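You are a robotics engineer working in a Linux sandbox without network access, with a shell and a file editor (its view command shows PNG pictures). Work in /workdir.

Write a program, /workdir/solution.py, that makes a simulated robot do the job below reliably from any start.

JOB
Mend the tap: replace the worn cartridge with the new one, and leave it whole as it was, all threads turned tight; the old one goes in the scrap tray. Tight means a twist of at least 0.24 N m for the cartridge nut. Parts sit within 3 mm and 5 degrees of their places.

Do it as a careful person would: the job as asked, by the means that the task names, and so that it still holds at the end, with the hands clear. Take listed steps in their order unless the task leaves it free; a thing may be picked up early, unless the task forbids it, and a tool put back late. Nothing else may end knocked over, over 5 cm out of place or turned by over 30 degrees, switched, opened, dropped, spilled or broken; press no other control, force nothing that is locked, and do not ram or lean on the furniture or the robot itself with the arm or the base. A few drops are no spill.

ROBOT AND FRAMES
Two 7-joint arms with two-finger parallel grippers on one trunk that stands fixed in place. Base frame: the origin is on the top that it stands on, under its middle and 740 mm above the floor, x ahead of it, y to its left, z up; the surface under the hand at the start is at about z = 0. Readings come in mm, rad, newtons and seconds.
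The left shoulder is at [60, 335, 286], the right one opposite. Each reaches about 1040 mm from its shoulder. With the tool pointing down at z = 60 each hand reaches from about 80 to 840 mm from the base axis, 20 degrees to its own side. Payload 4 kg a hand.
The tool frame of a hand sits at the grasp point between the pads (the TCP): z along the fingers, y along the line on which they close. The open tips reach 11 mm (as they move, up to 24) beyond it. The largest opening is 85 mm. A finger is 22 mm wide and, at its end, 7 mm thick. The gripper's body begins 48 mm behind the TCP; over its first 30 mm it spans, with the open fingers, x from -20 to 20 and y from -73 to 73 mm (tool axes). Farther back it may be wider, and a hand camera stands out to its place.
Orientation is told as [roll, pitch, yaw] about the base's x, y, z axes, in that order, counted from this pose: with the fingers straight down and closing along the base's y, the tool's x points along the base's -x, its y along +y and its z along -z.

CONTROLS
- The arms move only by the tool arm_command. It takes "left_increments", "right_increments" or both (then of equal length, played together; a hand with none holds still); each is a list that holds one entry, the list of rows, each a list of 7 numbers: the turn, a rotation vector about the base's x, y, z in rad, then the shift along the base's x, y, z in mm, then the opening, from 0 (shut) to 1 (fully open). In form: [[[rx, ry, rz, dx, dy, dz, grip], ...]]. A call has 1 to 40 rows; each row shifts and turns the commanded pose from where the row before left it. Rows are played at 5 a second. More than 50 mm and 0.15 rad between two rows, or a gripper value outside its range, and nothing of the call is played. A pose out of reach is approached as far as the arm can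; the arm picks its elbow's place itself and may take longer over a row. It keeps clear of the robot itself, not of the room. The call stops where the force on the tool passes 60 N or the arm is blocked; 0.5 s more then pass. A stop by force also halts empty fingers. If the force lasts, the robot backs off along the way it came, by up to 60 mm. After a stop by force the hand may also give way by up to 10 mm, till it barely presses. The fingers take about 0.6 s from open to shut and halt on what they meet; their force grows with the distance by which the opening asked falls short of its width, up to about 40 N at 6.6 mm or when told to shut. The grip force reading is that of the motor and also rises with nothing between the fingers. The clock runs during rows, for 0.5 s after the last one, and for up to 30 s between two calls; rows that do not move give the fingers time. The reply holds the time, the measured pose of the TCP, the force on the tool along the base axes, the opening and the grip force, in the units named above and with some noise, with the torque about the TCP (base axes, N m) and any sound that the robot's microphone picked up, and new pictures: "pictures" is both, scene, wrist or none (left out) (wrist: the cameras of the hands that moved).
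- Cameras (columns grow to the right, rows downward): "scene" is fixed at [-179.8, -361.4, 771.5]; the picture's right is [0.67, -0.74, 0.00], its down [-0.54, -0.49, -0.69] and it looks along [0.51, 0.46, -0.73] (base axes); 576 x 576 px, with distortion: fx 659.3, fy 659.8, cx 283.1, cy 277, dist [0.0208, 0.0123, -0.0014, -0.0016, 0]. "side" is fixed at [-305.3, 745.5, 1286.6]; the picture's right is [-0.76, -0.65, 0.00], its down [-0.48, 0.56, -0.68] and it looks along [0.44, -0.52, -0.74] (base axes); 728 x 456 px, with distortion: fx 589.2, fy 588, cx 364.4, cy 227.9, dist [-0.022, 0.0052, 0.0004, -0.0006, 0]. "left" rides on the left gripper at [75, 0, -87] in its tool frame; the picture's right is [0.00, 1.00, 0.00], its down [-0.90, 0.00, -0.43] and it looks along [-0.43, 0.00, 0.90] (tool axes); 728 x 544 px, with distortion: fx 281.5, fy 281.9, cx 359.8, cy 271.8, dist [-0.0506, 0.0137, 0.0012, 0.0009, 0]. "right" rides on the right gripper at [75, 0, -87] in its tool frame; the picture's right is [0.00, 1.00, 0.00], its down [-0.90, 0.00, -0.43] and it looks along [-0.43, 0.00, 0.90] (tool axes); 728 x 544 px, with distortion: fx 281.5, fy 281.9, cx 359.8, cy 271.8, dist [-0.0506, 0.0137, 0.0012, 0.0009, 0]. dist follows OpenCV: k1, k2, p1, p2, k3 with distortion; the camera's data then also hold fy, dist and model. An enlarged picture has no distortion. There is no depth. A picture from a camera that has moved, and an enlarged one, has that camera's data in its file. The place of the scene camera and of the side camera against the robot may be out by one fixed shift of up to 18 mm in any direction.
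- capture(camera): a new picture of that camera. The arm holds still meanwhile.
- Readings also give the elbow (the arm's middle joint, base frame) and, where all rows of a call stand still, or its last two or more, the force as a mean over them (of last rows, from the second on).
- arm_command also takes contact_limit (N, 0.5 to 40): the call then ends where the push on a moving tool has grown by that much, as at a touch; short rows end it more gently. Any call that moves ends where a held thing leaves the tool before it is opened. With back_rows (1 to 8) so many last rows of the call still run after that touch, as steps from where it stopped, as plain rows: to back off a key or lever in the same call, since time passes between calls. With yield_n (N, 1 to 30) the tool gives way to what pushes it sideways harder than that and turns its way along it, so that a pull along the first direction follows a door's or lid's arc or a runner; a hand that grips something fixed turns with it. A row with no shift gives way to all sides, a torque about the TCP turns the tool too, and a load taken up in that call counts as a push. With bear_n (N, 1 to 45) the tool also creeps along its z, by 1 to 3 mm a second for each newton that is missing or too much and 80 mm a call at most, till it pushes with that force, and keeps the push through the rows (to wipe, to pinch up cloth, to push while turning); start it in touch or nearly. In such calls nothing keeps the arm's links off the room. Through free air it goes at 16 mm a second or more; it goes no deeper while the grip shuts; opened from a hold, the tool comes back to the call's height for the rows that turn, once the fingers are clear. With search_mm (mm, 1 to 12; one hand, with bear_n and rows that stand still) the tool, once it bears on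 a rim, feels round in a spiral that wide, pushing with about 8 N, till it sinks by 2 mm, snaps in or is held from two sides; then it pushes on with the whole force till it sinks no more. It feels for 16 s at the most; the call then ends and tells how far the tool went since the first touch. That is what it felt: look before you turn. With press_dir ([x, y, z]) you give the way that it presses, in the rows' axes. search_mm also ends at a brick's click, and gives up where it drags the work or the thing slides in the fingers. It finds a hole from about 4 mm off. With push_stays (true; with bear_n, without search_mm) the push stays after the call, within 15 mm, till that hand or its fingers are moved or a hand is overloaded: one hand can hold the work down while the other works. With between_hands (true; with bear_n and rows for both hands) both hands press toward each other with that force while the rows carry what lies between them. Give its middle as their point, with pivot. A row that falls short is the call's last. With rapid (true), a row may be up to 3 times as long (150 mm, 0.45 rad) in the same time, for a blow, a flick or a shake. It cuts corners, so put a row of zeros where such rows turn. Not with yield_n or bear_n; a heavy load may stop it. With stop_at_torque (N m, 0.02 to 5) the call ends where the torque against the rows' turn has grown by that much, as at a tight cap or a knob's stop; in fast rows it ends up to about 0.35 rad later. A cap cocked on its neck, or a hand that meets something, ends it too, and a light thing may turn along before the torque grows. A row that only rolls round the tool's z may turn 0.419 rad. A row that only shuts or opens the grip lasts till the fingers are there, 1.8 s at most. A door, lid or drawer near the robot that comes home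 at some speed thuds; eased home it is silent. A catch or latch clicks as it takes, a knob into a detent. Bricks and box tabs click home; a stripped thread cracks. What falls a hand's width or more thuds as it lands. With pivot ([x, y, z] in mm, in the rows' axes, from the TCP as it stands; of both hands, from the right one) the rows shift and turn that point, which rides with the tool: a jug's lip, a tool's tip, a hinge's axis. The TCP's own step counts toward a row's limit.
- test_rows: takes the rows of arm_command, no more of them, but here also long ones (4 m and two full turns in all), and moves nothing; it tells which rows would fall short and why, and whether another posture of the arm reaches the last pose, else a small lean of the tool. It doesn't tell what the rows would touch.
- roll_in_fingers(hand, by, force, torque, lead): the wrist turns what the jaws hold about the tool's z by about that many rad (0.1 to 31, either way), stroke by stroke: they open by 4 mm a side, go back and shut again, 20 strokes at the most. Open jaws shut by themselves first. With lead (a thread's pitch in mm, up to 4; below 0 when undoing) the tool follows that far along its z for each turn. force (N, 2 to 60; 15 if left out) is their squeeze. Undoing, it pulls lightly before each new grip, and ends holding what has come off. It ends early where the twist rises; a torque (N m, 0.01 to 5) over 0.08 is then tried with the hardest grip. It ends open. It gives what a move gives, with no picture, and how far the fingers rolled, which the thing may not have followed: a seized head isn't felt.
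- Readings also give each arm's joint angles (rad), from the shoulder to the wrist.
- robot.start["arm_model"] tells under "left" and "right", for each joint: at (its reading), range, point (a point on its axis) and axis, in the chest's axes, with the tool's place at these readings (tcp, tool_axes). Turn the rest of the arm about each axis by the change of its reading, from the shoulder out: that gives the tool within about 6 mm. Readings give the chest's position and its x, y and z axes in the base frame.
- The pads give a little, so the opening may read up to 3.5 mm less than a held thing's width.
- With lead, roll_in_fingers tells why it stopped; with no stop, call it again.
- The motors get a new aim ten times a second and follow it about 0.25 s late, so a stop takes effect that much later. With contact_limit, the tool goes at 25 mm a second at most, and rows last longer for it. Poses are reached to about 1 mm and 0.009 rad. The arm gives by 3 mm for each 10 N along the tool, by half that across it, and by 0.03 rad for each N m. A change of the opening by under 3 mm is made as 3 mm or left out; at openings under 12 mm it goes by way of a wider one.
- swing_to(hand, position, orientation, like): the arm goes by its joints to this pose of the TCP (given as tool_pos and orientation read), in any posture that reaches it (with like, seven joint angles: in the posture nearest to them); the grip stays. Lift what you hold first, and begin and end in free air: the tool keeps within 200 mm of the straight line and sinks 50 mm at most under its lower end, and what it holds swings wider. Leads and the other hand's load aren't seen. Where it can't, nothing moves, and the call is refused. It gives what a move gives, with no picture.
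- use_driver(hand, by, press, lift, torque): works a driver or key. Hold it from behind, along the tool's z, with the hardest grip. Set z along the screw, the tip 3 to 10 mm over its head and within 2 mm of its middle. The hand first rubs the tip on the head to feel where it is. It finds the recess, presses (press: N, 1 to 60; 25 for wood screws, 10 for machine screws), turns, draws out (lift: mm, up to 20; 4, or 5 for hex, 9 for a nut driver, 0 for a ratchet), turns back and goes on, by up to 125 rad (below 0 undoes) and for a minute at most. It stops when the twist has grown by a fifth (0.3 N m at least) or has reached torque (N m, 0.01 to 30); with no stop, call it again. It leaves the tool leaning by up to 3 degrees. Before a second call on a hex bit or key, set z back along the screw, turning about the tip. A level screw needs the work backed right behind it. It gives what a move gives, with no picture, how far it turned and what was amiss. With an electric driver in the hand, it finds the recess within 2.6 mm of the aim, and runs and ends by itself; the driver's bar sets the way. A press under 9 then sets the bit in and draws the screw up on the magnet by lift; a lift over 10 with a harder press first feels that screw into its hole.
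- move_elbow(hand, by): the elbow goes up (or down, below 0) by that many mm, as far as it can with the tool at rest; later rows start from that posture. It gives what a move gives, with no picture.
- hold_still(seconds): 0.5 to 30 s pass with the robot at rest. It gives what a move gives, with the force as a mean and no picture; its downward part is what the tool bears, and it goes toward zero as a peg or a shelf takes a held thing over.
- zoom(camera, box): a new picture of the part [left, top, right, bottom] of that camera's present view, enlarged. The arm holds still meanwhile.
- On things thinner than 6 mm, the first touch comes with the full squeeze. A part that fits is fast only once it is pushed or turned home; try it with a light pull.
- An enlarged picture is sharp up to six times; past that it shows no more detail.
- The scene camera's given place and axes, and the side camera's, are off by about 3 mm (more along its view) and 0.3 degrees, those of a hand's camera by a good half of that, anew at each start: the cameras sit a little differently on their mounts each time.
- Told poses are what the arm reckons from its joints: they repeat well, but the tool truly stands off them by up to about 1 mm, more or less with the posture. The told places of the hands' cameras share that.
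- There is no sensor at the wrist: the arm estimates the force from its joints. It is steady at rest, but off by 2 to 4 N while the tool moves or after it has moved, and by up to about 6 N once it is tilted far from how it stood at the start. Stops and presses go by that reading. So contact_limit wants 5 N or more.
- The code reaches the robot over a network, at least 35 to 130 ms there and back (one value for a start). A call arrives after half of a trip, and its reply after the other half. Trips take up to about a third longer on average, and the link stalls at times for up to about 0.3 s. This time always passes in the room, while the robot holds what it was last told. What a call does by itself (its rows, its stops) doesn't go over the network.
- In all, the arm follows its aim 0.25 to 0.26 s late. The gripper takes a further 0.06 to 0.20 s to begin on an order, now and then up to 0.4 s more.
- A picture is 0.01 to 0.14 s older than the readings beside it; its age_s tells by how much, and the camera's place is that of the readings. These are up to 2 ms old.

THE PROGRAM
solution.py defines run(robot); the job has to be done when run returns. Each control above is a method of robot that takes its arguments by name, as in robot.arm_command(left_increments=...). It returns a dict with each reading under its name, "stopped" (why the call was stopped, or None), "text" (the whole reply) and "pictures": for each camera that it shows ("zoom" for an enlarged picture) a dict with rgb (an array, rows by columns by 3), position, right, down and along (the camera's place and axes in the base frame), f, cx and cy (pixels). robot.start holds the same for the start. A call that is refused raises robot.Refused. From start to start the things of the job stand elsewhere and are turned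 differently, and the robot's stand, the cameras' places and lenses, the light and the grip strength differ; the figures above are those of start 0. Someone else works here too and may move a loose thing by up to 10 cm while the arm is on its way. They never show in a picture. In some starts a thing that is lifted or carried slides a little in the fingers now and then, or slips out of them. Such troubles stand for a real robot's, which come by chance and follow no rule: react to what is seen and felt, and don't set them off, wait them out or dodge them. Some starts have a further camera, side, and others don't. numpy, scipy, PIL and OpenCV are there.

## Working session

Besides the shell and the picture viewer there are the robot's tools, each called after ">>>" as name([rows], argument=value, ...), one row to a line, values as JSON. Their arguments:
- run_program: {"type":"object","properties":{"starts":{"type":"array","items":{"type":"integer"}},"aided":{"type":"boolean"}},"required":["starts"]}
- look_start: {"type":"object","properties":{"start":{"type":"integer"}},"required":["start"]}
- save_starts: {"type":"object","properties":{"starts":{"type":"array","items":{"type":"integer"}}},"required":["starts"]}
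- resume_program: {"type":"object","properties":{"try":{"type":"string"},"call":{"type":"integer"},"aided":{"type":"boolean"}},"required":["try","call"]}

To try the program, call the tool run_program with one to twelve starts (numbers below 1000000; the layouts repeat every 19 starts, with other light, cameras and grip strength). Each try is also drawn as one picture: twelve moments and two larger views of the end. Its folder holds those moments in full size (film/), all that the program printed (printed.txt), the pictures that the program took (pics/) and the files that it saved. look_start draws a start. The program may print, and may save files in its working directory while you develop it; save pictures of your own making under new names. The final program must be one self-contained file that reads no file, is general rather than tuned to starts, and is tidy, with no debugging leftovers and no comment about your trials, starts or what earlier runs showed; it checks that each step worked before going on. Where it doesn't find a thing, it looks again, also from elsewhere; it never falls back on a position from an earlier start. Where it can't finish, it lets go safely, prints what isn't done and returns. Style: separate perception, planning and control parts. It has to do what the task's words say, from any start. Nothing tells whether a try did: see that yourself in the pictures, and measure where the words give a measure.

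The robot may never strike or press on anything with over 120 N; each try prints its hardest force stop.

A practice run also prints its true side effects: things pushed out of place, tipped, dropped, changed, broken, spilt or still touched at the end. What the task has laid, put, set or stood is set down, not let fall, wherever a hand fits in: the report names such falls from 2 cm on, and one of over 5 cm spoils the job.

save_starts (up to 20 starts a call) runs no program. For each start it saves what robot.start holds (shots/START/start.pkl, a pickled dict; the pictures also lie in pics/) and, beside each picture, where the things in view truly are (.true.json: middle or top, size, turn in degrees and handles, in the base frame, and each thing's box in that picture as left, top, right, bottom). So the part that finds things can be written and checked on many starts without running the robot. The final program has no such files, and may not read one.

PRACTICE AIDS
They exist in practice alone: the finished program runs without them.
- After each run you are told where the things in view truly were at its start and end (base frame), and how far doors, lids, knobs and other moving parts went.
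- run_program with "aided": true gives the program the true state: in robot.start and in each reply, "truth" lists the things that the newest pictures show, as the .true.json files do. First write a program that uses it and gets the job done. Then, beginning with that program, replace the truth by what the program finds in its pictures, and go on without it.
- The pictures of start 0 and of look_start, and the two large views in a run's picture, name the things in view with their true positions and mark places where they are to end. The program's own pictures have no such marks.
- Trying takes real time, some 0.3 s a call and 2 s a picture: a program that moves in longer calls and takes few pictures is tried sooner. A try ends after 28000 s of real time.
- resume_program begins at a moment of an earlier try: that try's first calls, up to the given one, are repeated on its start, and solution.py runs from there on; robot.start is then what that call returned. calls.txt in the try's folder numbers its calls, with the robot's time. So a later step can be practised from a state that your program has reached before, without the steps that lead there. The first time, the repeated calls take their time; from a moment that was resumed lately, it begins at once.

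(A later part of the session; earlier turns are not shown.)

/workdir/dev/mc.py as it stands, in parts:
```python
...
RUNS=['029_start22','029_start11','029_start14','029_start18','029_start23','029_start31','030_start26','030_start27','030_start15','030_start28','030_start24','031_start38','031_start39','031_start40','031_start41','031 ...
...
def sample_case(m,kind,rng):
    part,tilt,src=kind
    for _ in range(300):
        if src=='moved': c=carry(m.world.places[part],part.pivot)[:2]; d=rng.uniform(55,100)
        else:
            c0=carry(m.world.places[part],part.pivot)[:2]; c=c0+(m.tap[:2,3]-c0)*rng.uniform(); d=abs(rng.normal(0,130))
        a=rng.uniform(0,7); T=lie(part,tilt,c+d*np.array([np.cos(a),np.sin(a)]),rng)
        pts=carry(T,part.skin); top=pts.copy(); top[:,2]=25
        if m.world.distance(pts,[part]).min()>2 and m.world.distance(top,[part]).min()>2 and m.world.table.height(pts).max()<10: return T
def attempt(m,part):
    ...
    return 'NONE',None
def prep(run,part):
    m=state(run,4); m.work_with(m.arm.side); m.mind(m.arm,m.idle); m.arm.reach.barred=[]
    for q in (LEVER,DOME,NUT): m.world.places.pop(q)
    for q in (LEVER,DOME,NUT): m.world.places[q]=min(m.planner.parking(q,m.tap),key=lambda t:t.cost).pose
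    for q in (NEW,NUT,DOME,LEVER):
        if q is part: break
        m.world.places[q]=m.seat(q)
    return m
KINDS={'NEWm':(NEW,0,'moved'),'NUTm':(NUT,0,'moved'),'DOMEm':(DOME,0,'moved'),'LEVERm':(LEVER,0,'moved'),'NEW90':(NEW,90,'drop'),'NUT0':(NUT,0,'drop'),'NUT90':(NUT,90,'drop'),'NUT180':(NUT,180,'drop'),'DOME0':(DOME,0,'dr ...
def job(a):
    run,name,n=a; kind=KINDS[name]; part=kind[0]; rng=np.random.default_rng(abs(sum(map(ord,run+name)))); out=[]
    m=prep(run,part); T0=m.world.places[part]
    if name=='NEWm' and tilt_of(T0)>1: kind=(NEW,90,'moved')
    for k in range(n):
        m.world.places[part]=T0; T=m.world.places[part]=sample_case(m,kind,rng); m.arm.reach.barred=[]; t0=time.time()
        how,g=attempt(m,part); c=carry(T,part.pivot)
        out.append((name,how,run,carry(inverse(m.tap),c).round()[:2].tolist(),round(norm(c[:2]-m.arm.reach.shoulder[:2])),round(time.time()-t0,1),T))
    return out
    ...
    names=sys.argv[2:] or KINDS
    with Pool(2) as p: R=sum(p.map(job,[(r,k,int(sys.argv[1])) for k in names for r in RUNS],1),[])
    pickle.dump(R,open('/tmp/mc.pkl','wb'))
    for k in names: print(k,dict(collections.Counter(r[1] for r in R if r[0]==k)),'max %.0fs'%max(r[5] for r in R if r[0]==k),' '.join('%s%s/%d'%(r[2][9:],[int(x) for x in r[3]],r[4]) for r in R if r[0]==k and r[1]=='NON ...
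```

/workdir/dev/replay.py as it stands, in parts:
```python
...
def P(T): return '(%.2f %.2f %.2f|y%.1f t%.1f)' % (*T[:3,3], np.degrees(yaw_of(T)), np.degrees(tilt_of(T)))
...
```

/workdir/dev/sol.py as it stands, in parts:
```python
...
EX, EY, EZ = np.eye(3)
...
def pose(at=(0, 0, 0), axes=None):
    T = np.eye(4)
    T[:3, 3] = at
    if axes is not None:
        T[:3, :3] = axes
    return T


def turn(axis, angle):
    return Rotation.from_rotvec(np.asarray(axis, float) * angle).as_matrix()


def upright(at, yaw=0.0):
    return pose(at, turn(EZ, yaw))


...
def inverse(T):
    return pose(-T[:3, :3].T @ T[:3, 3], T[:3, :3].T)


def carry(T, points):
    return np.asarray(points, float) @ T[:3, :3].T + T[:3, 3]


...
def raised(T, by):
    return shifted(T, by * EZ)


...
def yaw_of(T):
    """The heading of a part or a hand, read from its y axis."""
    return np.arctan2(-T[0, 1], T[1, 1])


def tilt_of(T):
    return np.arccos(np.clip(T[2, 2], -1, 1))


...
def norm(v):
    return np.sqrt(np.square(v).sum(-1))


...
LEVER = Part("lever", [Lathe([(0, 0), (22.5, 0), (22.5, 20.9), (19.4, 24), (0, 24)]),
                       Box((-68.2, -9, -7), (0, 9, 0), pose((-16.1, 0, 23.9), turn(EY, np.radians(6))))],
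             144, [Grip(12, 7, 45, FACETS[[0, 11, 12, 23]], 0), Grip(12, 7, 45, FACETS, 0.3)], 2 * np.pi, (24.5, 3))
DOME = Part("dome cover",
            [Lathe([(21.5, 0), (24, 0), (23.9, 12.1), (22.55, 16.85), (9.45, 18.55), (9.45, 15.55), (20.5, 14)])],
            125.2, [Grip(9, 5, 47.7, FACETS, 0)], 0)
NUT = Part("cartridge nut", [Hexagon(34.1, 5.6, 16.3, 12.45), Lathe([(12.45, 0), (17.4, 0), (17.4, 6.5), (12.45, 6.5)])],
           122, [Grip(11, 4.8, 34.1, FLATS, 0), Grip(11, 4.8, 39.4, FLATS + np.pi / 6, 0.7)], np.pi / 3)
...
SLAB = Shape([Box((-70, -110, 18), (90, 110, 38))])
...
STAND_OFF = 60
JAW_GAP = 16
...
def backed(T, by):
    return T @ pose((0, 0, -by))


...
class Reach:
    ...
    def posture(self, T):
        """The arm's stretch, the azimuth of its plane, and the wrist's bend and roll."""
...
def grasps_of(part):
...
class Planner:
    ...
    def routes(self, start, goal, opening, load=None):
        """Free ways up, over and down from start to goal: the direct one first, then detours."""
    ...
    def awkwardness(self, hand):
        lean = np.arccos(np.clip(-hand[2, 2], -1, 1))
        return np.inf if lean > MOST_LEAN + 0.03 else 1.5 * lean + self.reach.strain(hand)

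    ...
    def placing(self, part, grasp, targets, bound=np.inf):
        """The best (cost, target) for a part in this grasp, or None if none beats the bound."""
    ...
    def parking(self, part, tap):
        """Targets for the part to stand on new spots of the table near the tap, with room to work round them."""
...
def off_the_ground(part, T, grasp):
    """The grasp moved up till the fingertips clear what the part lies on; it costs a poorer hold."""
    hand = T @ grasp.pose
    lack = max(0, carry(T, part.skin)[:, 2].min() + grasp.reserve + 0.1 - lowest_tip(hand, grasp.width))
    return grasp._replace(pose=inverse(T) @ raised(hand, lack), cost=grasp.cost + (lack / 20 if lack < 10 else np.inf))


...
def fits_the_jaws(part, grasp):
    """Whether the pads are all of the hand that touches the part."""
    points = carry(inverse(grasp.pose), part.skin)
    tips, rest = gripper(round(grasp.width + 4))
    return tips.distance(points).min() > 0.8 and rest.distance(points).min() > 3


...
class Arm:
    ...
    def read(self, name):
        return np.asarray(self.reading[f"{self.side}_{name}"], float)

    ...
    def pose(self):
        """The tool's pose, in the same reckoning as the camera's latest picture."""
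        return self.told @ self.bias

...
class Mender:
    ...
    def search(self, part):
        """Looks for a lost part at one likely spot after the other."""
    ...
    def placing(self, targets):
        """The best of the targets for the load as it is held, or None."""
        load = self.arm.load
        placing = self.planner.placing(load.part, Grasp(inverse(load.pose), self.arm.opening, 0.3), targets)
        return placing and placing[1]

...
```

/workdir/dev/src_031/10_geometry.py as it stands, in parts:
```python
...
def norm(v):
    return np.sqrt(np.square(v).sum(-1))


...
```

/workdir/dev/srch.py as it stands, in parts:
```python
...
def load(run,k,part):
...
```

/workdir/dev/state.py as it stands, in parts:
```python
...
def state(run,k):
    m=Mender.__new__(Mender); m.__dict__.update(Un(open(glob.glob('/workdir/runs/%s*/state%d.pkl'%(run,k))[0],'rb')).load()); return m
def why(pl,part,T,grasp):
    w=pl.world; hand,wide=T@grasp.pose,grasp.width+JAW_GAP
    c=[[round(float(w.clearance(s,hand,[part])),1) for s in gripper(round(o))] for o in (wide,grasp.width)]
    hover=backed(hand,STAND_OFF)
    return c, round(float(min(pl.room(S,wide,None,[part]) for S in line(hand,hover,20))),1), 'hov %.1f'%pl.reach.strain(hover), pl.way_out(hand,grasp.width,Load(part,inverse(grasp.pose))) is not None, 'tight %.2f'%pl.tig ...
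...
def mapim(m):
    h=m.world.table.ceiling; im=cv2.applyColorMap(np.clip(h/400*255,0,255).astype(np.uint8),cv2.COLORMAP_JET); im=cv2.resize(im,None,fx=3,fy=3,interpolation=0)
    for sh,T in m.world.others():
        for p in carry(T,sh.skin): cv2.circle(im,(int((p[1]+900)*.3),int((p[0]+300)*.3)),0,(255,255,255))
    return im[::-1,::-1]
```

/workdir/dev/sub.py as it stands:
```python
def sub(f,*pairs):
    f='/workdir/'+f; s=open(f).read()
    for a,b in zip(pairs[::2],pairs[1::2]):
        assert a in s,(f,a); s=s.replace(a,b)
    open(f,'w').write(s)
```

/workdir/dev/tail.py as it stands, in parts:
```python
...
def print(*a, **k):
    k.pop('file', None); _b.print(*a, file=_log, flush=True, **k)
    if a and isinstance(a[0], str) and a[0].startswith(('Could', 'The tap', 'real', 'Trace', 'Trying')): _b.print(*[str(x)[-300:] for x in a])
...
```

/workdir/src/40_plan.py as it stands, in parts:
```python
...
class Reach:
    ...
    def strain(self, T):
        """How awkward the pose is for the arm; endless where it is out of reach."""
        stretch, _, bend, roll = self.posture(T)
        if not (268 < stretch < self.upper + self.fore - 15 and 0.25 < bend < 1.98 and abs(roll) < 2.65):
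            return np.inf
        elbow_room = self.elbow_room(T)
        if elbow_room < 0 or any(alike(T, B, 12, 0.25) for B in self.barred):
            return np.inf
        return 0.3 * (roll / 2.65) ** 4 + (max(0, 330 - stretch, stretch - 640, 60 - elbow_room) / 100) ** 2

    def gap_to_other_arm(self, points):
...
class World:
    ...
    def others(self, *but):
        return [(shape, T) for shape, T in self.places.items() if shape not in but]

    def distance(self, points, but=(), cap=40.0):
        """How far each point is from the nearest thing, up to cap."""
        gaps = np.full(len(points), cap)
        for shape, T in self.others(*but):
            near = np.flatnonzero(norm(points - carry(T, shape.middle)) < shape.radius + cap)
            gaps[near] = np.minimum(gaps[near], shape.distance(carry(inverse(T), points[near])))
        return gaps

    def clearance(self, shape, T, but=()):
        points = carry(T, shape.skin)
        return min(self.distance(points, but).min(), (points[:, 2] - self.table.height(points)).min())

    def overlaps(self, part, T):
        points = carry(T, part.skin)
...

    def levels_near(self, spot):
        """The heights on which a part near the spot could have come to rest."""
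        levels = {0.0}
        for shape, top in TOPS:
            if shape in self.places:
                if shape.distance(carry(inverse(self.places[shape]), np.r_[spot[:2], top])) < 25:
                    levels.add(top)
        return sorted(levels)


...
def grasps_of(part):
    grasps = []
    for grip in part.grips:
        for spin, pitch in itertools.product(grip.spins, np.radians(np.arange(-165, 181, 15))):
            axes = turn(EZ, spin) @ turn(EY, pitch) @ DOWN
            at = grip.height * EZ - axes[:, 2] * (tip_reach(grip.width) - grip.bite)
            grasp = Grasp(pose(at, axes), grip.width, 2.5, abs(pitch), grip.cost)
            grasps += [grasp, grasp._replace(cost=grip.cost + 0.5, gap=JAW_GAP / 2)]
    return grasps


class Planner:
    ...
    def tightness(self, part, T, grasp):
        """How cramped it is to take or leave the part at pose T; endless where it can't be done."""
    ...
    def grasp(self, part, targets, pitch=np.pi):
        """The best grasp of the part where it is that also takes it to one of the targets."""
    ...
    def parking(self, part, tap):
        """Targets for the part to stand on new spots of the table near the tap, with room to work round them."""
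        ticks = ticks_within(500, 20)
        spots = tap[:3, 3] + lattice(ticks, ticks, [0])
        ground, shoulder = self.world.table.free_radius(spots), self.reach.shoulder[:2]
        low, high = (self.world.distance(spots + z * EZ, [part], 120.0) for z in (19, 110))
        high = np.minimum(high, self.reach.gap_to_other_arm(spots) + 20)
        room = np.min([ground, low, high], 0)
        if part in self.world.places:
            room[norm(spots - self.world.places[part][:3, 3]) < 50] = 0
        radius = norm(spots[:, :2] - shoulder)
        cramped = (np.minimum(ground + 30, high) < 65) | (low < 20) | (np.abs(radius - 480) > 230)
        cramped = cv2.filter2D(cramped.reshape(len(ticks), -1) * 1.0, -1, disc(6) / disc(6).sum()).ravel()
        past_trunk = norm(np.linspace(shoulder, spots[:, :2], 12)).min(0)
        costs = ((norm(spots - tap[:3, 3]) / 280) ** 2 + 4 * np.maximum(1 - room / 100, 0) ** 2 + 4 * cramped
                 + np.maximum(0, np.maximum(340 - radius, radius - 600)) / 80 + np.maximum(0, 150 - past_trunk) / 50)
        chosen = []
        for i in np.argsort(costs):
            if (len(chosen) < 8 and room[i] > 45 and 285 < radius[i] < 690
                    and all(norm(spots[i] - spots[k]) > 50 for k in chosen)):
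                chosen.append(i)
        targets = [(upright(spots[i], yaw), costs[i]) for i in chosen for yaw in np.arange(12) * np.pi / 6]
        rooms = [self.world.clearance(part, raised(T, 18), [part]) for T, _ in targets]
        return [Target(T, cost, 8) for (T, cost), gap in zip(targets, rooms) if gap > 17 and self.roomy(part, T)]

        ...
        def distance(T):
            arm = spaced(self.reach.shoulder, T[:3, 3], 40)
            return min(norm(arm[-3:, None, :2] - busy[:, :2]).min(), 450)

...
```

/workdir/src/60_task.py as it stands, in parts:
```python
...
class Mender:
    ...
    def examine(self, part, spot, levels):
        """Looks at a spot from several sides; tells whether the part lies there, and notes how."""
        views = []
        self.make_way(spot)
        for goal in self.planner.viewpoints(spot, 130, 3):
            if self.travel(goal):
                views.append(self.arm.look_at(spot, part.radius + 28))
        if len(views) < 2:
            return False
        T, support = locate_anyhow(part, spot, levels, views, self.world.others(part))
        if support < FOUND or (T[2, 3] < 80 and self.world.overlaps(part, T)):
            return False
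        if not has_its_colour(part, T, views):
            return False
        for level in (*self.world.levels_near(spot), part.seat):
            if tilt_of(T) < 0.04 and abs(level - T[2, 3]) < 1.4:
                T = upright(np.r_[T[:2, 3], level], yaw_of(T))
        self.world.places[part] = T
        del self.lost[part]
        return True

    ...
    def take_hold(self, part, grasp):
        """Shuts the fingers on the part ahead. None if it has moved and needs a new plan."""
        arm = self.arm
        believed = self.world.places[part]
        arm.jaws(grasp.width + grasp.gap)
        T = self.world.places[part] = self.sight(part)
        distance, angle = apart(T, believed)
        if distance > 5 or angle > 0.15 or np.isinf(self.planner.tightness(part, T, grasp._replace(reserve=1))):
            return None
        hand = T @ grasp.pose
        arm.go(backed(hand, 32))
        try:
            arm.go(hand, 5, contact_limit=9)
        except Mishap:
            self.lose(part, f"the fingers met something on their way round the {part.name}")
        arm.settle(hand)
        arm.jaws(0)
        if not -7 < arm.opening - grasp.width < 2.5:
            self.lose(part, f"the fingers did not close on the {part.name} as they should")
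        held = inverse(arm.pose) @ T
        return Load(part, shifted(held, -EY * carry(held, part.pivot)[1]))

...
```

View /workdir/m.png

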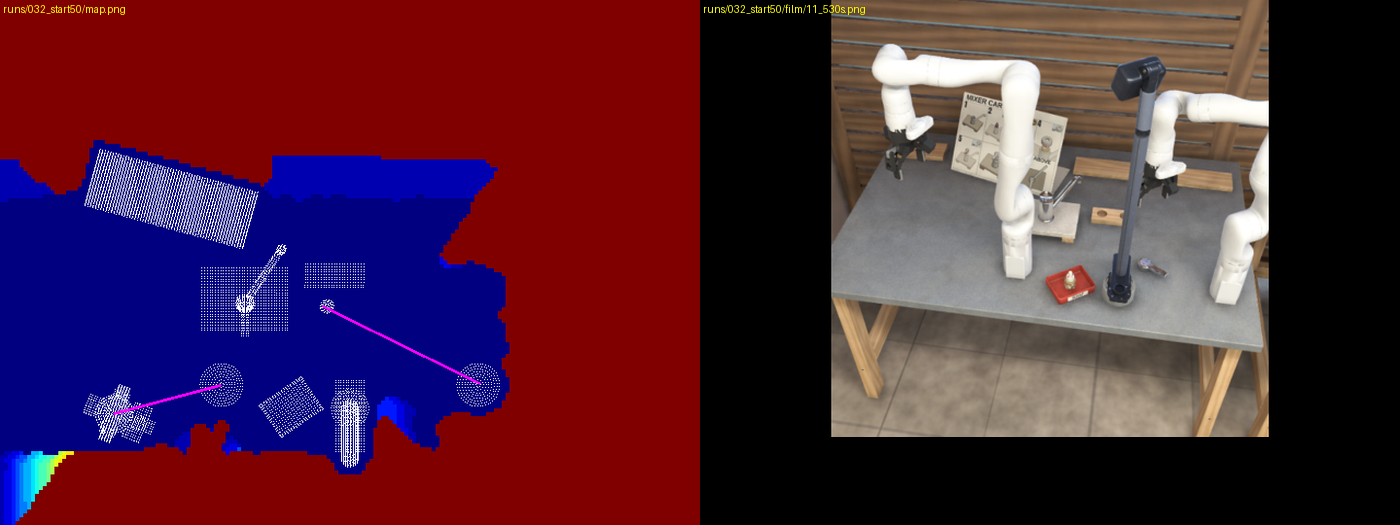

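```bash
cd /workdir; cat > /tmp/t.py <<'E'
import sys; sys.path[:0]=['/workdir/dev']
from state import *
m=state('032_start50',7); pl=m.planner
T=pose((127.24,-77.93,-0.81),turn(EZ,np.radians(54.5))); m.world.places[LEVER]=T
for g in grasps_of(LEVER):
    h=T@g.pose
    if g.gap==JAW_GAP and g.pitch<0.6 and g.cost==0:
        print('p%.0f'%np.degrees(g.pitch),P(h),np.round(pl.reach.posture(h),2),'%.1f'%pl.awkwardness(h),fits_the_jaws(LEVER,g),why(pl,LEVER,T,g))
s=pickle.load(open('shots/0/start.pkl','rb')); print(s['arm_model']['right']['range'])
E
python3 /tmp/t.py
```

```text
p30 (123.77 -84.46 24.00|y62.0 t150.0) [113.32   1.69  -1.55  -0.53] inf True ([[2.3, -6.0], [-0.4, -6.0]], -561.0, 'hov inf', False, 'tight inf')
p15 (125.44 -81.31 25.48|y62.0 t165.0) [187.02   1.44  -0.42  -0.14] inf True ([[4.6, 13.7], [1.6, 16.4]], 15.0, 'hov inf', False, 'tight inf')
p0 (127.24 -77.93 25.98|y62.0 t180.0) [267.88   1.33   0.15   2.9 ] inf True ([[7.3, 2.5], [4.2, 2.8]], 4.7, 'hov inf', False, 'tight inf')
p15 (129.04 -74.55 25.48|y62.0 t165.0) [347.4    1.27   0.57   3.04] inf True ([[4.6, 2.5], [1.6, 2.6]], 4.3, 'hov inf', False, 'tight inf')
p30 (130.71 -71.40 24.00|y62.0 t150.0) [422.4    1.23   0.92   3.07] inf True ([[2.3, 7.6], [-0.4, 11.0]], 9.0, 'hov inf', False, 'tight inf')
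p30 (132.28 -72.52 24.00|y-133.0 t150.0) [412.56   1.14   0.89  -0.15] 0.8 True ([[2.3, 20.6], [-0.4, 24.4]], 19.6, 'hov 0.0', True, 'tight inf')
p15 (129.85 -75.13 25.48|y-133.0 t165.0) [341.23   1.21   0.54  -0.21] 0.4 True ([[4.6, 10.1], [1.6, 12.6]], 11.3, 'hov 0.0', True, 'tight inf')
p0 (127.24 -77.93 25.98|y-133.0 t180.0) [267.88   1.33   0.15  -0.51] inf True ([[7.3, 1.8], [4.2, 2.2]], 4.3, 'hov 0.2', True, 'tight inf')
p15 (124.63 -80.73 25.48|y-133.0 t165.0) [198.06   1.54  -0.36   2.91] inf True ([[4.6, 2.6], [1.6, 3.0]], 4.8, 'hov inf', False, 'tight inf')
p30 (122.20 -83.34 24.00|y-133.0 t150.0) [145.1    1.9   -0.98   2.46] inf True ([[2.3, -596.9], [-0.4, -596.9]], -598.8, 'hov inf', False, 'tight inf')
p30 (130.71 -71.40 24.00|y-118.0 t150.0) [422.4    1.23   0.92  -0.07] 0.8 True ([[2.3, 7.6], [-0.4, 11.0]], 9.0, 'hov 0.0', True, 'tight inf')
p15 (129.04 -74.55 25.48|y-118.0 t165.0) [347.4    1.27   0.57  -0.1 ] 0.4 True ([[4.6, 2.5], [1.6, 2.6]], 4.3, 'hov 0.0', True, 'tight inf')
p0 (127.24 -77.93 25.98|y-118.0 t180.0) [267.88   1.33   0.15  -0.25] inf True ([[7.3, 2.5], [4.2, 2.8]], 4.7, 'hov 0.2', True, 'tight 3.17')
p15 (125.44 -81.31 25.48|y-118.0 t165.0) [187.02   1.44  -0.42   3.  ] inf True ([[4.6, 13.7], [1.6, 16.4]], 15.0, 'hov inf', False, 'tight inf')
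p30 (123.77 -84.46 24.00|y-118.0 t150.0) [113.32   1.69  -1.55   2.61] inf True ([[2.3, -6.2], [-0.4, -6.2]], -556.2, 'hov inf', False, 'tight inf')
p30 (122.20 -83.34 24.00|y47.0 t150.0) [145.1    1.9   -0.98  -0.68] inf True ([[2.3, -602.9], [-0.4, -602.9]], -603.6, 'hov inf', False, 'tight inf')
p15 (124.63 -80.73 25.48|y47.0 t165.0) [198.06   1.54  -0.36  -0.23] inf True ([[4.6, 2.6], [1.6, 3.0]], 4.8, 'hov inf', False, 'tight inf')
p0 (127.24 -77.93 25.98|y47.0 t180.0) [267.88   1.33   0.15   2.63] inf True ([[7.3, 1.8], [4.2, 2.2]], 4.3, 'hov 0.5', True, 'tight inf')
p15 (129.85 -75.13 25.48|y47.0 t165.0) [341.23   1.21   0.54   2.93] inf True ([[4.6, 10.1], [1.6, 12.6]], 11.3, 'hov inf', False, 'tight inf')
p30 (132.28 -72.52 24.00|y47.0 t150.0) [412.56   1.14   0.89   2.99] inf True ([[2.3, 20.6], [-0.4, 24.4]], 19.6, 'hov inf', False, 'tight inf')
[[-3.05433, 3.05433], [-2.19911, 2.19911], [-3.05433, 3.05433], [0.03491, 2.53073], [-3.05433, 3.05433], [-2.04204, 2.04204], [-3.05433, 3.05433]]
```

```bash
cd /workdir; cat > dev/troubles.py <<'E'
import glob,re,sys
for f in sorted(glob.glob('/workdir/runs/*/log.txt')):
    if f.split('/')[3][:3]<(sys.argv[1] if sys.argv[1:] else '000'): continue
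    L=open(f).read().split('\n')
    for i,l in enumerate(L):
        if l.startswith(('Trying','Could not set')) and re.search('slipped|not where|did not close|met something',l):
            pos=[x for x in L[:i] if re.match(r'    t\d+',x)]
            p=lambda x: re.search(r'\(([-\d.]+) ([-\d.]+) ([-\d.]+)\|',x).groups()
            nxt=[x for x in L[i:] if 'anyhow' in x and float(re.search(r's=([\d.]+)',x).group(1))>0.47][:1]
            print(f.split('/')[3],re.sub('Trying again: the |Could not set it aside: the | of the fingers|as they should','',l)[:42],'|',[round(float(v)) for v in p(pos[-2])],'>',[round(float(v)) for v in p(pos[-1])],re.search(r'w[\d.]+',pos[-1]).group(0),'|',re.sub(r'\.\d+','',nxt[0].split('anyhow')[1].split(' s=')[0]) if nxt else None)
E
python3 dev/troubles.py | awk '{k=$0; sub(/^[0-9]+_/,"",k); sub(/\|.*/,"",k); if(!(k in s)){s[k]=1; print}}'
```

```text
018_start2 dome cover is not where it was. | [320, 120, 230] > [160, 120, 26] w44.4 |  DOME (320 119 124|y90 t0)
022_start4 dome cover is not where it was. | [271, -30, 210] > [271, -30, 210] w63.7 |  DOME (270 -29 124|y-179 t0)
022_start4 cartridge nut has slipped out. | [270, -31, 159] > [270, -31, 220] w0.0 | None
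024_start12 new cartridge is not where it was. | [262, 60, 124] > [262, 61, 125] w39.3 |  NEW (200 113 -0|y100 t0)
025_start9 cartridge nut is not where it was. | [439, 99, 89] > [440, 99, 89] w50.5 |  NUT (367 72 -0|y-2 t0)
028_start11 fingers did not close on the cartridge nut | [150, 10, 29] > [150, 10, 29] w0.0 |  NUT (104 47 0|y90 t0)
028_start13 dome cover is not where it was. | [521, -41, 84] > [520, -41, 85] w64.3 |  DOME (472 -123 -0|y180 t0)
028_start15 cartridge nut has slipped out. | [320, 122, 164] > [320, 122, 224] w0.0 |  NUT (320 120 131|y1 t18)
028_start18 cartridge nut has slipped out. | [354, -183, 166] > [353, -183, 225] w0.0 |  NUT (353 -184 131|y-170 t20)
028_start21 dome cover is not where it was. | [320, 120, 211] > [320, 120, 211] w63.6 |  DOME (320 119 124|y90 t0)
028_start22 cartridge nut has slipped out. | [353, -185, 165] > [353, -185, 202] w0.0 |  NUT (352 -185 124|y26 t0)
028_start23 dome cover is not where it was. | [270, -30, 211] > [270, -30, 210] w63.6 |  DOME (270 -30 124|y0 t0)
028_start31 cartridge nut is not where it was. | [449, -91, 89] > [449, -91, 89] w50.5 |  NUT (417 -169 0|y115 t0)
029_start14 lever has slipped out. | [353, -184, 172] > [352, -184, 224] w0.0 |  LEVER (167 -217 -0|y-50 t0)
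029_start18 dome cover has slipped out. | [593, -504, 25] > [593, -503, 85] w0.0 |  DOME (598 -473 -0|y89 t0)
029_start23 new cartridge is not where it was. | [498, -266, 125] > [498, -266, 125] w39.2 |  NEW (414 -250 -0|y163 t0)
031_start39 fingers did not close on the cartridge nut | [181, 141, 29] > [182, 140, 30] w0.0 |  NUT (168 227 0|y32 t0)
031_start39 cartridge nut has slipped out. | [169, 222, 28] > [169, 223, 89] w0.0 |  NUT (173 217 0|y101 t0)
031_start41 cartridge nut has slipped out. | [473, -583, 43] > [473, -583, 43] w0.0 |  NUT (473 -582 -0|y-30 t0)
032_start45 cartridge nut is not where it was. | [281, -82, 89] > [281, -82, 90] w50.4 |  NUT (263 -34 0|y-168 t0)
032_start50 lever is not where it was. | [170, 11, 86] > [170, 11, 87] w60.1 |  LEVER (127 -77 -0|y54 t2)
032_start52 fingers did not close on the dome cover . | [234, -4, 25] > [233, -4, 25] w0.0 |  DOME (228 -74 -0|y90 t0)
```

```bash
cd /workdir; cat > /tmp/e.py <<'E'
import sys; sys.path[:0]=['/workdir/dev']
from sub import sub
sub('src/40_plan.py',
'''        if not (268 < stretch < self.upper + self.fore - 15 and 0.25 < bend < 1.98 and abs(roll) < 2.65):
            return np.inf
''','''        if not (252 < stretch < self.upper + self.fore - 10 and 0.1 < bend < 1.98 and abs(roll) < 2.65):
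            return np.inf
''',
'''        return 0.3 * (roll / 2.65) ** 4 + (max(0, 330 - stretch, stretch - 640, 60 - elbow_room) / 100) ** 2
''','''        return (0.3 * (roll / 2.65) ** 4 + (max(0, 330 - stretch, stretch - 640, 60 - elbow_room) / 100) ** 2
                + 2 * (stretch < 268 or bend < 0.25))
''',
'''            grasps += [grasp, grasp._replace(cost=grip.cost + 0.5, gap=JAW_GAP / 2)]''',
'''            grasps += [grasp, grasp._replace(reserve=0.8, cost=grip.cost + 0.8, gap=JAW_GAP / 2)]''',
'''(np.abs(radius - 480) > 230)
''','''(np.abs(radius - 490) > 215)
''',
'''        costs = ((norm(spots - tap[:3, 3]) / 280) ** 2 + 4 * np.maximum(1 - room / 100, 0) ** 2 + 4 * cramped
''','''        costs = ((norm(spots - tap[:3, 3]) / 380) ** 2 + 4 * np.maximum(1 - room / 100, 0) ** 2 + 6 * cramped
''',
'''    def levels_near(self, spot):''','''    def at_rest(self, part, T):
        """A fitted pose made to rest just on the level that it is close to, and upright if it nearly is."""
        for level in (*self.levels_near(T[:3, 3]), part.seat):
            if tilt_of(T) < (0.04 if level == part.seat else 0.06) and abs(level - T[2, 3]) < 1.4:
                return upright(np.r_[T[:2, 3], level], yaw_of(T))
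            rise = level - carry(T, part.skin)[:, 2].min()
            if 0 < rise < 3.5 and level != part.seat:
                return raised(T, rise)
        return T

    def levels_near(self, spot):''')
sub('src/60_task.py',
'''        for level in (*self.world.levels_near(spot), part.seat):
            if tilt_of(T) < 0.04 and abs(level - T[2, 3]) < 1.4:
                T = upright(np.r_[T[:2, 3], level], yaw_of(T))
        self.world.places[part] = T
''','''        self.world.places[part] = self.world.at_rest(part, T)
''',
'''        if distance > 5 or angle > 0.15 or np.isinf(self.planner.tightness(part, T, grasp._replace(reserve=1))):
''','''        cramped = np.isinf(self.planner.tightness(part, T, grasp._replace(reserve=grasp.reserve - 2)))
        if distance > 5 or angle > 0.15 or cramped:
''')
sub('dev/mc.py',"c=c0+(m.tap[:2,3]-c0)*rng.uniform(); d=abs(rng.normal(0,130))","c=m.tap[:2,3]; d=40+abs(rng.normal(0,140))",
'''        if m.world.distance(pts,[part]).min()>2 and''','''        up=raised(T,38)
        if SLAB.distance(carry(inverse(m.tap),carry(T,part.pivot)*(1,1,0)+30*EZ))<-7 and m.world.distance(carry(up,part.skin)+EZ*3,[part]).min()>1: return up
        if m.world.distance(pts,[part]).min()>2 and''',
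"    for q in (LEVER,DOME,NUT): m.world.places.pop(q)\n","    for q in (LEVER,DOME,NUT): m.world.places.pop(q)\n    m.tap0=m.tap\n",
"        how,g=attempt(m,part);","        how,g=attempt(m,part);")
E
python3 /tmp/e.py; ./build.sh; sed -i 's/^def prep(run,part):/def prep(run,part):/' dev/mc.py; time timeout 570 python3 dev/mc.py 8 NEWm NUTm DOMEm LEVERm
```

```text
real	9m30.010s
user	0m0.571s
sys	0m0.044s
```

```bash
cd /workdir; pkill -f dev/mc.py; cat > /tmp/t.py <<'E'
import sys; sys.path[:0]=['/workdir/dev']
from mc import *
import cProfile,pstats
def f():
    for run in RUNS[:3]:
        for k in ('NEWm','LEVERm'):
            for r in job((run,k,2)): print(r[:6])
cProfile.run('f()','/tmp/p'); pstats.Stats('/tmp/p').sort_stats('cumtime').print_stats(22)
E
timeout 400 python3 /tmp/t.py | cut -c1-150
```

```text
('NEWm', 'direct', '029_start22', [-52.0, -170.0], 373, 0.5)
('NEWm', 'direct', '029_start22', [14.0, -43.0], 356, 4.2)
('LEVERm', 'direct', '029_start22', [-50.0, -306.0], 482, 0.5)
('LEVERm', 'direct', '029_start22', [-164.0, -319.0], 442, 0.3)
('NEWm', 'direct', '029_start11', [-10.0, -139.0], 452, 0.5)
('NEWm', 'direct', '029_start11', [-28.0, -226.0], 525, 0.6)
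('LEVERm', 'direct', '029_start11', [-128.0, -266.0], 539, 0.7)
('LEVERm', 'direct', '029_start11', [-103.0, -110.0], 392, 0.8)
('NEWm', 'direct', '029_start14', [16.0, -81.0], 370, 1.1)
('NEWm', 'direct', '029_start14', [-66.0, -141.0], 341, 0.7)
('LEVERm', 'direct', '029_start14', [-42.0, -261.0], 447, 0.3)
('LEVERm', 'direct', '029_start14', [-27.0, -203.0], 412, 0.3)
Sat Dec 26 22:33:50 2026    /tmp/p

         9404769 function calls (9402297 primitive calls) in 14.734 seconds

   Ordered by: cumulative time
   List reduced from 354 to 22 due to restriction <22>

   ncalls  tottime  percall  cumtime  percall filename:lineno(function)
        1    0.000    0.000   14.736   14.736 {built-in method builtins.exec}
        1    0.000    0.000   14.736   14.736 <string>:1(<module>)
        1    0.002    0.002   14.736   14.736 /tmp/t.py:4(f)
        6    0.001    0.000   14.733    2.456 /workdir/dev/mc.py:41(job)
     7233    1.319    0.000   12.475    0.002 /workdir/dev/sol.py:1146(distance)
     5496    0.028    0.000   10.898    0.002 /workdir/dev/sol.py:1154(clearance)
       12    0.002    0.000   10.499    0.875 /workdir/dev/mc.py:19(attempt)
       12    0.030    0.003    7.896    0.658 /workdir/dev/sol.py:1287(grasp)
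   100215    0.179    0.000    7.770    0.000 /workdir/dev/sol.py:291(distance)
   312757    0.184    0.000    7.130    0.000 /workdir/dev/sol.py:149(distance)
      649    0.009    0.000    6.552    0.010 /workdir/dev/sol.py:1250(tightness)
19267/17309    0.009    0.000    4.741    0.000 {built-in method builtins.min}
      979    0.003    0.000    4.606    0.005 /workdir/dev/sol.py:1208(room)
     2937    0.002    0.000    4.595    0.002 /workdir/dev/sol.py:1213(<genexpr>)
        6    0.001    0.000    4.195    0.699 /workdir/dev/mc.py:31(prep)
       18    0.017    0.001    4.135    0.230 /workdir/dev/sol.py:1310(parking)
     2142    0.002    0.000    3.745    0.002 /workdir/dev/sol.py:1255(<genexpr>)
    92947    2.470    0.000    3.577    0.000 /workdir/dev/sol.py:203(own_distance)
1586/1240    0.002    0.000    3.537    0.003 {built-in method builtins.all}
   904893    3.425    0.000    3.425    0.000 {method 'reduce' of 'numpy.ufunc' objects}
   343768    0.630    0.000    3.007    0.000 /workdir/dev/sol.py:94(norm)
       23    0.000    0.000    2.599    0.113 {built-in method builtins.next}
```

```bash
cd /workdir; cat > /tmp/e.py <<'E'
import sys; sys.path[:0]=['/workdir/dev']
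from sub import sub
sub('src/40_plan.py',
'''        gaps = np.full(len(points), cap)
        for shape, T in self.others(*but):
            near = np.flatnonzero(norm(points - carry(T, shape.middle)) < shape.radius + cap)
            gaps[near] = np.minimum(gaps[near], shape.distance(carry(inverse(T), points[near])))
        return gaps
''','''        gaps = np.full(len(points), cap)
        centre = points.mean(0)
        spread = norm(points - centre).max()
        for shape, T in self.others(*but):
            if norm(carry(T, shape.middle) - centre) < spread + shape.radius + cap:
                own = carry(inverse(T), points)
                near = np.flatnonzero(np.all(np.abs(own - shape.middle) < shape.size / 2 + cap, 1))
                if len(near):
                    gaps[near] = np.minimum(gaps[near], shape.distance(own[near]))
        return gaps
''',
'''    def distance(self, points, but=(), cap=40.0):''','''    def distance(self, points, but=(), cap=32.0):''')
sub('src/10_geometry.py',
'''    return np.sqrt(np.square(v).sum(-1))''','''    return np.sqrt(np.einsum("...i,...i", v, v))''')
sub('dev/mc.py',
'''    with Pool(2) as p: R=sum(p.map(job,[(r,k,int(sys.argv[1])) for k in names for r in RUNS],1),[])
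    pickle.dump(R,open('/tmp/mc.pkl','wb'))
    for k in names: print(''','''    R=[]
    for k in names:
        with Pool(2) as p: R+=sum(p.map(job,[(r,k,int(sys.argv[1])) for r in RUNS],1),[])
        pickle.dump(R,open('/tmp/mc.pkl','wb'))
        print(''',
""".replace(', ',','))""",""".replace(', ',','),flush=True)""")
E
python3 /tmp/e.py; ./build.sh; export OMP_NUM_THREADS=1 OPENBLAS_NUM_THREADS=1; timeout 300 python3 /tmp/t.py | cut -c1-150 | sed -n '15,26p'; time python3 dev/mc.py 8 NEWm NUTm DOMEm LEVERm
```

```text
         3757515 function calls (3755043 primitive calls) in 5.849 seconds

   Ordered by: cumulative time
   List reduced from 360 to 22 due to restriction <22>

   ncalls  tottime  percall  cumtime  percall filename:lineno(function)
        1    0.000    0.000    5.851    5.851 {built-in method builtins.exec}
        1    0.000    0.000    5.851    5.851 <string>:1(<module>)
        1    0.002    0.002    5.851    5.851 /tmp/t.py:4(f)
        6    0.001    0.000    5.849    0.975 /workdir/dev/mc.py:41(job)
       12    0.002    0.000    5.010    0.417 /workdir/dev/mc.py:19(attempt)
       12    0.031    0.003    4.323    0.360 /workdir/dev/sol.py:1292(grasp)
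NEWm {'direct': 128, 'park': 8} max 2s 
NUTm {'direct': 123, 'park': 10, 'NONE': 3} max 19s 11[132,416]/374 11[40,524]/360 11[152,488]/425
DOMEm {'direct': 128, 'park': 8} max 4s 
LEVERm {'direct': 131, 'NONE': 4, 'park': 1} max 9s 11[1,-148]/466 23[33,142]/502 44[-57,523]/373 48[6,-183]/454
real	4m36.059s
user	8m47.232s
sys	0m0.868s
```

```bash
cd /workdir; cat > dev/none.py <<'E'
import sys; sys.path[:0]=['/workdir/dev']
from mc import *
R=[r for r in pickle.load(open('/tmp/mc.pkl','rb')) if r[1]=='NONE' and (not sys.argv[1:] or r[0] in sys.argv[1:])]
ims=[]
for name,how,run,c,rad,t,T in R[:12]:
    part=KINDS[name][0]; m=prep(run,part); m.world.places[part]=T; pl=m.planner
    gs=[off_the_ground(part,T,g) for g in grasps_of(part) if (T@g.pose)[2,2]<-0.4]
    gs=[g for g in gs if np.isfinite(g.cost) and fits_the_jaws(part,g)]
    a=[g for g in gs if np.isfinite(pl.awkwardness(T@g.pose))]
    b=[g for g in a if np.isfinite(pl.tightness(part,T,g))]
    sp=pl.parking(part,m.tap)
    c2=[g for g in b[:30] if pl.placing(part,g,sp)]
    rt=[g for g in c2 if next(pl.routes(m.arm.pose,backed(T@g.pose,STAND_OFF),50),None)]
    print(name,run,c,'fit',len(gs),'reach',len(a),'free',len(b),'spots',len(sp),'placed',len(c2),'routed',len(rt))
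    im=np.ascontiguousarray(mapim(m)); p=T[:3,3]; cv2.circle(im,(im.shape[1]-1-int((p[1]+900)*.3),im.shape[0]-1-int((p[0]+300)*.3)),14,(0,255,0),1); cv2.putText(im,name+' '+run,(5,20),0,.6,(255,255,255)); ims.append(im[40:380,:])
while len(ims)%3: ims.append(0*ims[0])
cv2.imwrite('/workdir/m.png',np.vstack([np.hstack(ims[i:i+3]) for i in range(0,len(ims),3)]))
E
python3 dev/none.py
```

```text
NUTm 029_start11 [132.0, 416.0] fit 216 reach 104 free 0 spots 96 placed 0 routed 0
NUTm 029_start11 [40.0, 524.0] fit 216 reach 104 free 0 spots 96 placed 0 routed 0
NUTm 029_start11 [152.0, 488.0] fit 216 reach 114 free 2 spots 96 placed 2 routed 0
LEVERm 029_start11 [1.0, -148.0] fit 232 reach 174 free 0 spots 55 placed 0 routed 0
LEVERm 029_start23 [33.0, 142.0] fit 232 reach 184 free 0 spots 78 placed 0 routed 0
LEVERm 031_start44 [-57.0, 523.0] fit 232 reach 116 free 10 spots 80 placed 10 routed 0
LEVERm 031_start48 [6.0, -183.0] fit 232 reach 118 free 0 spots 80 placed 0 routed 0
```

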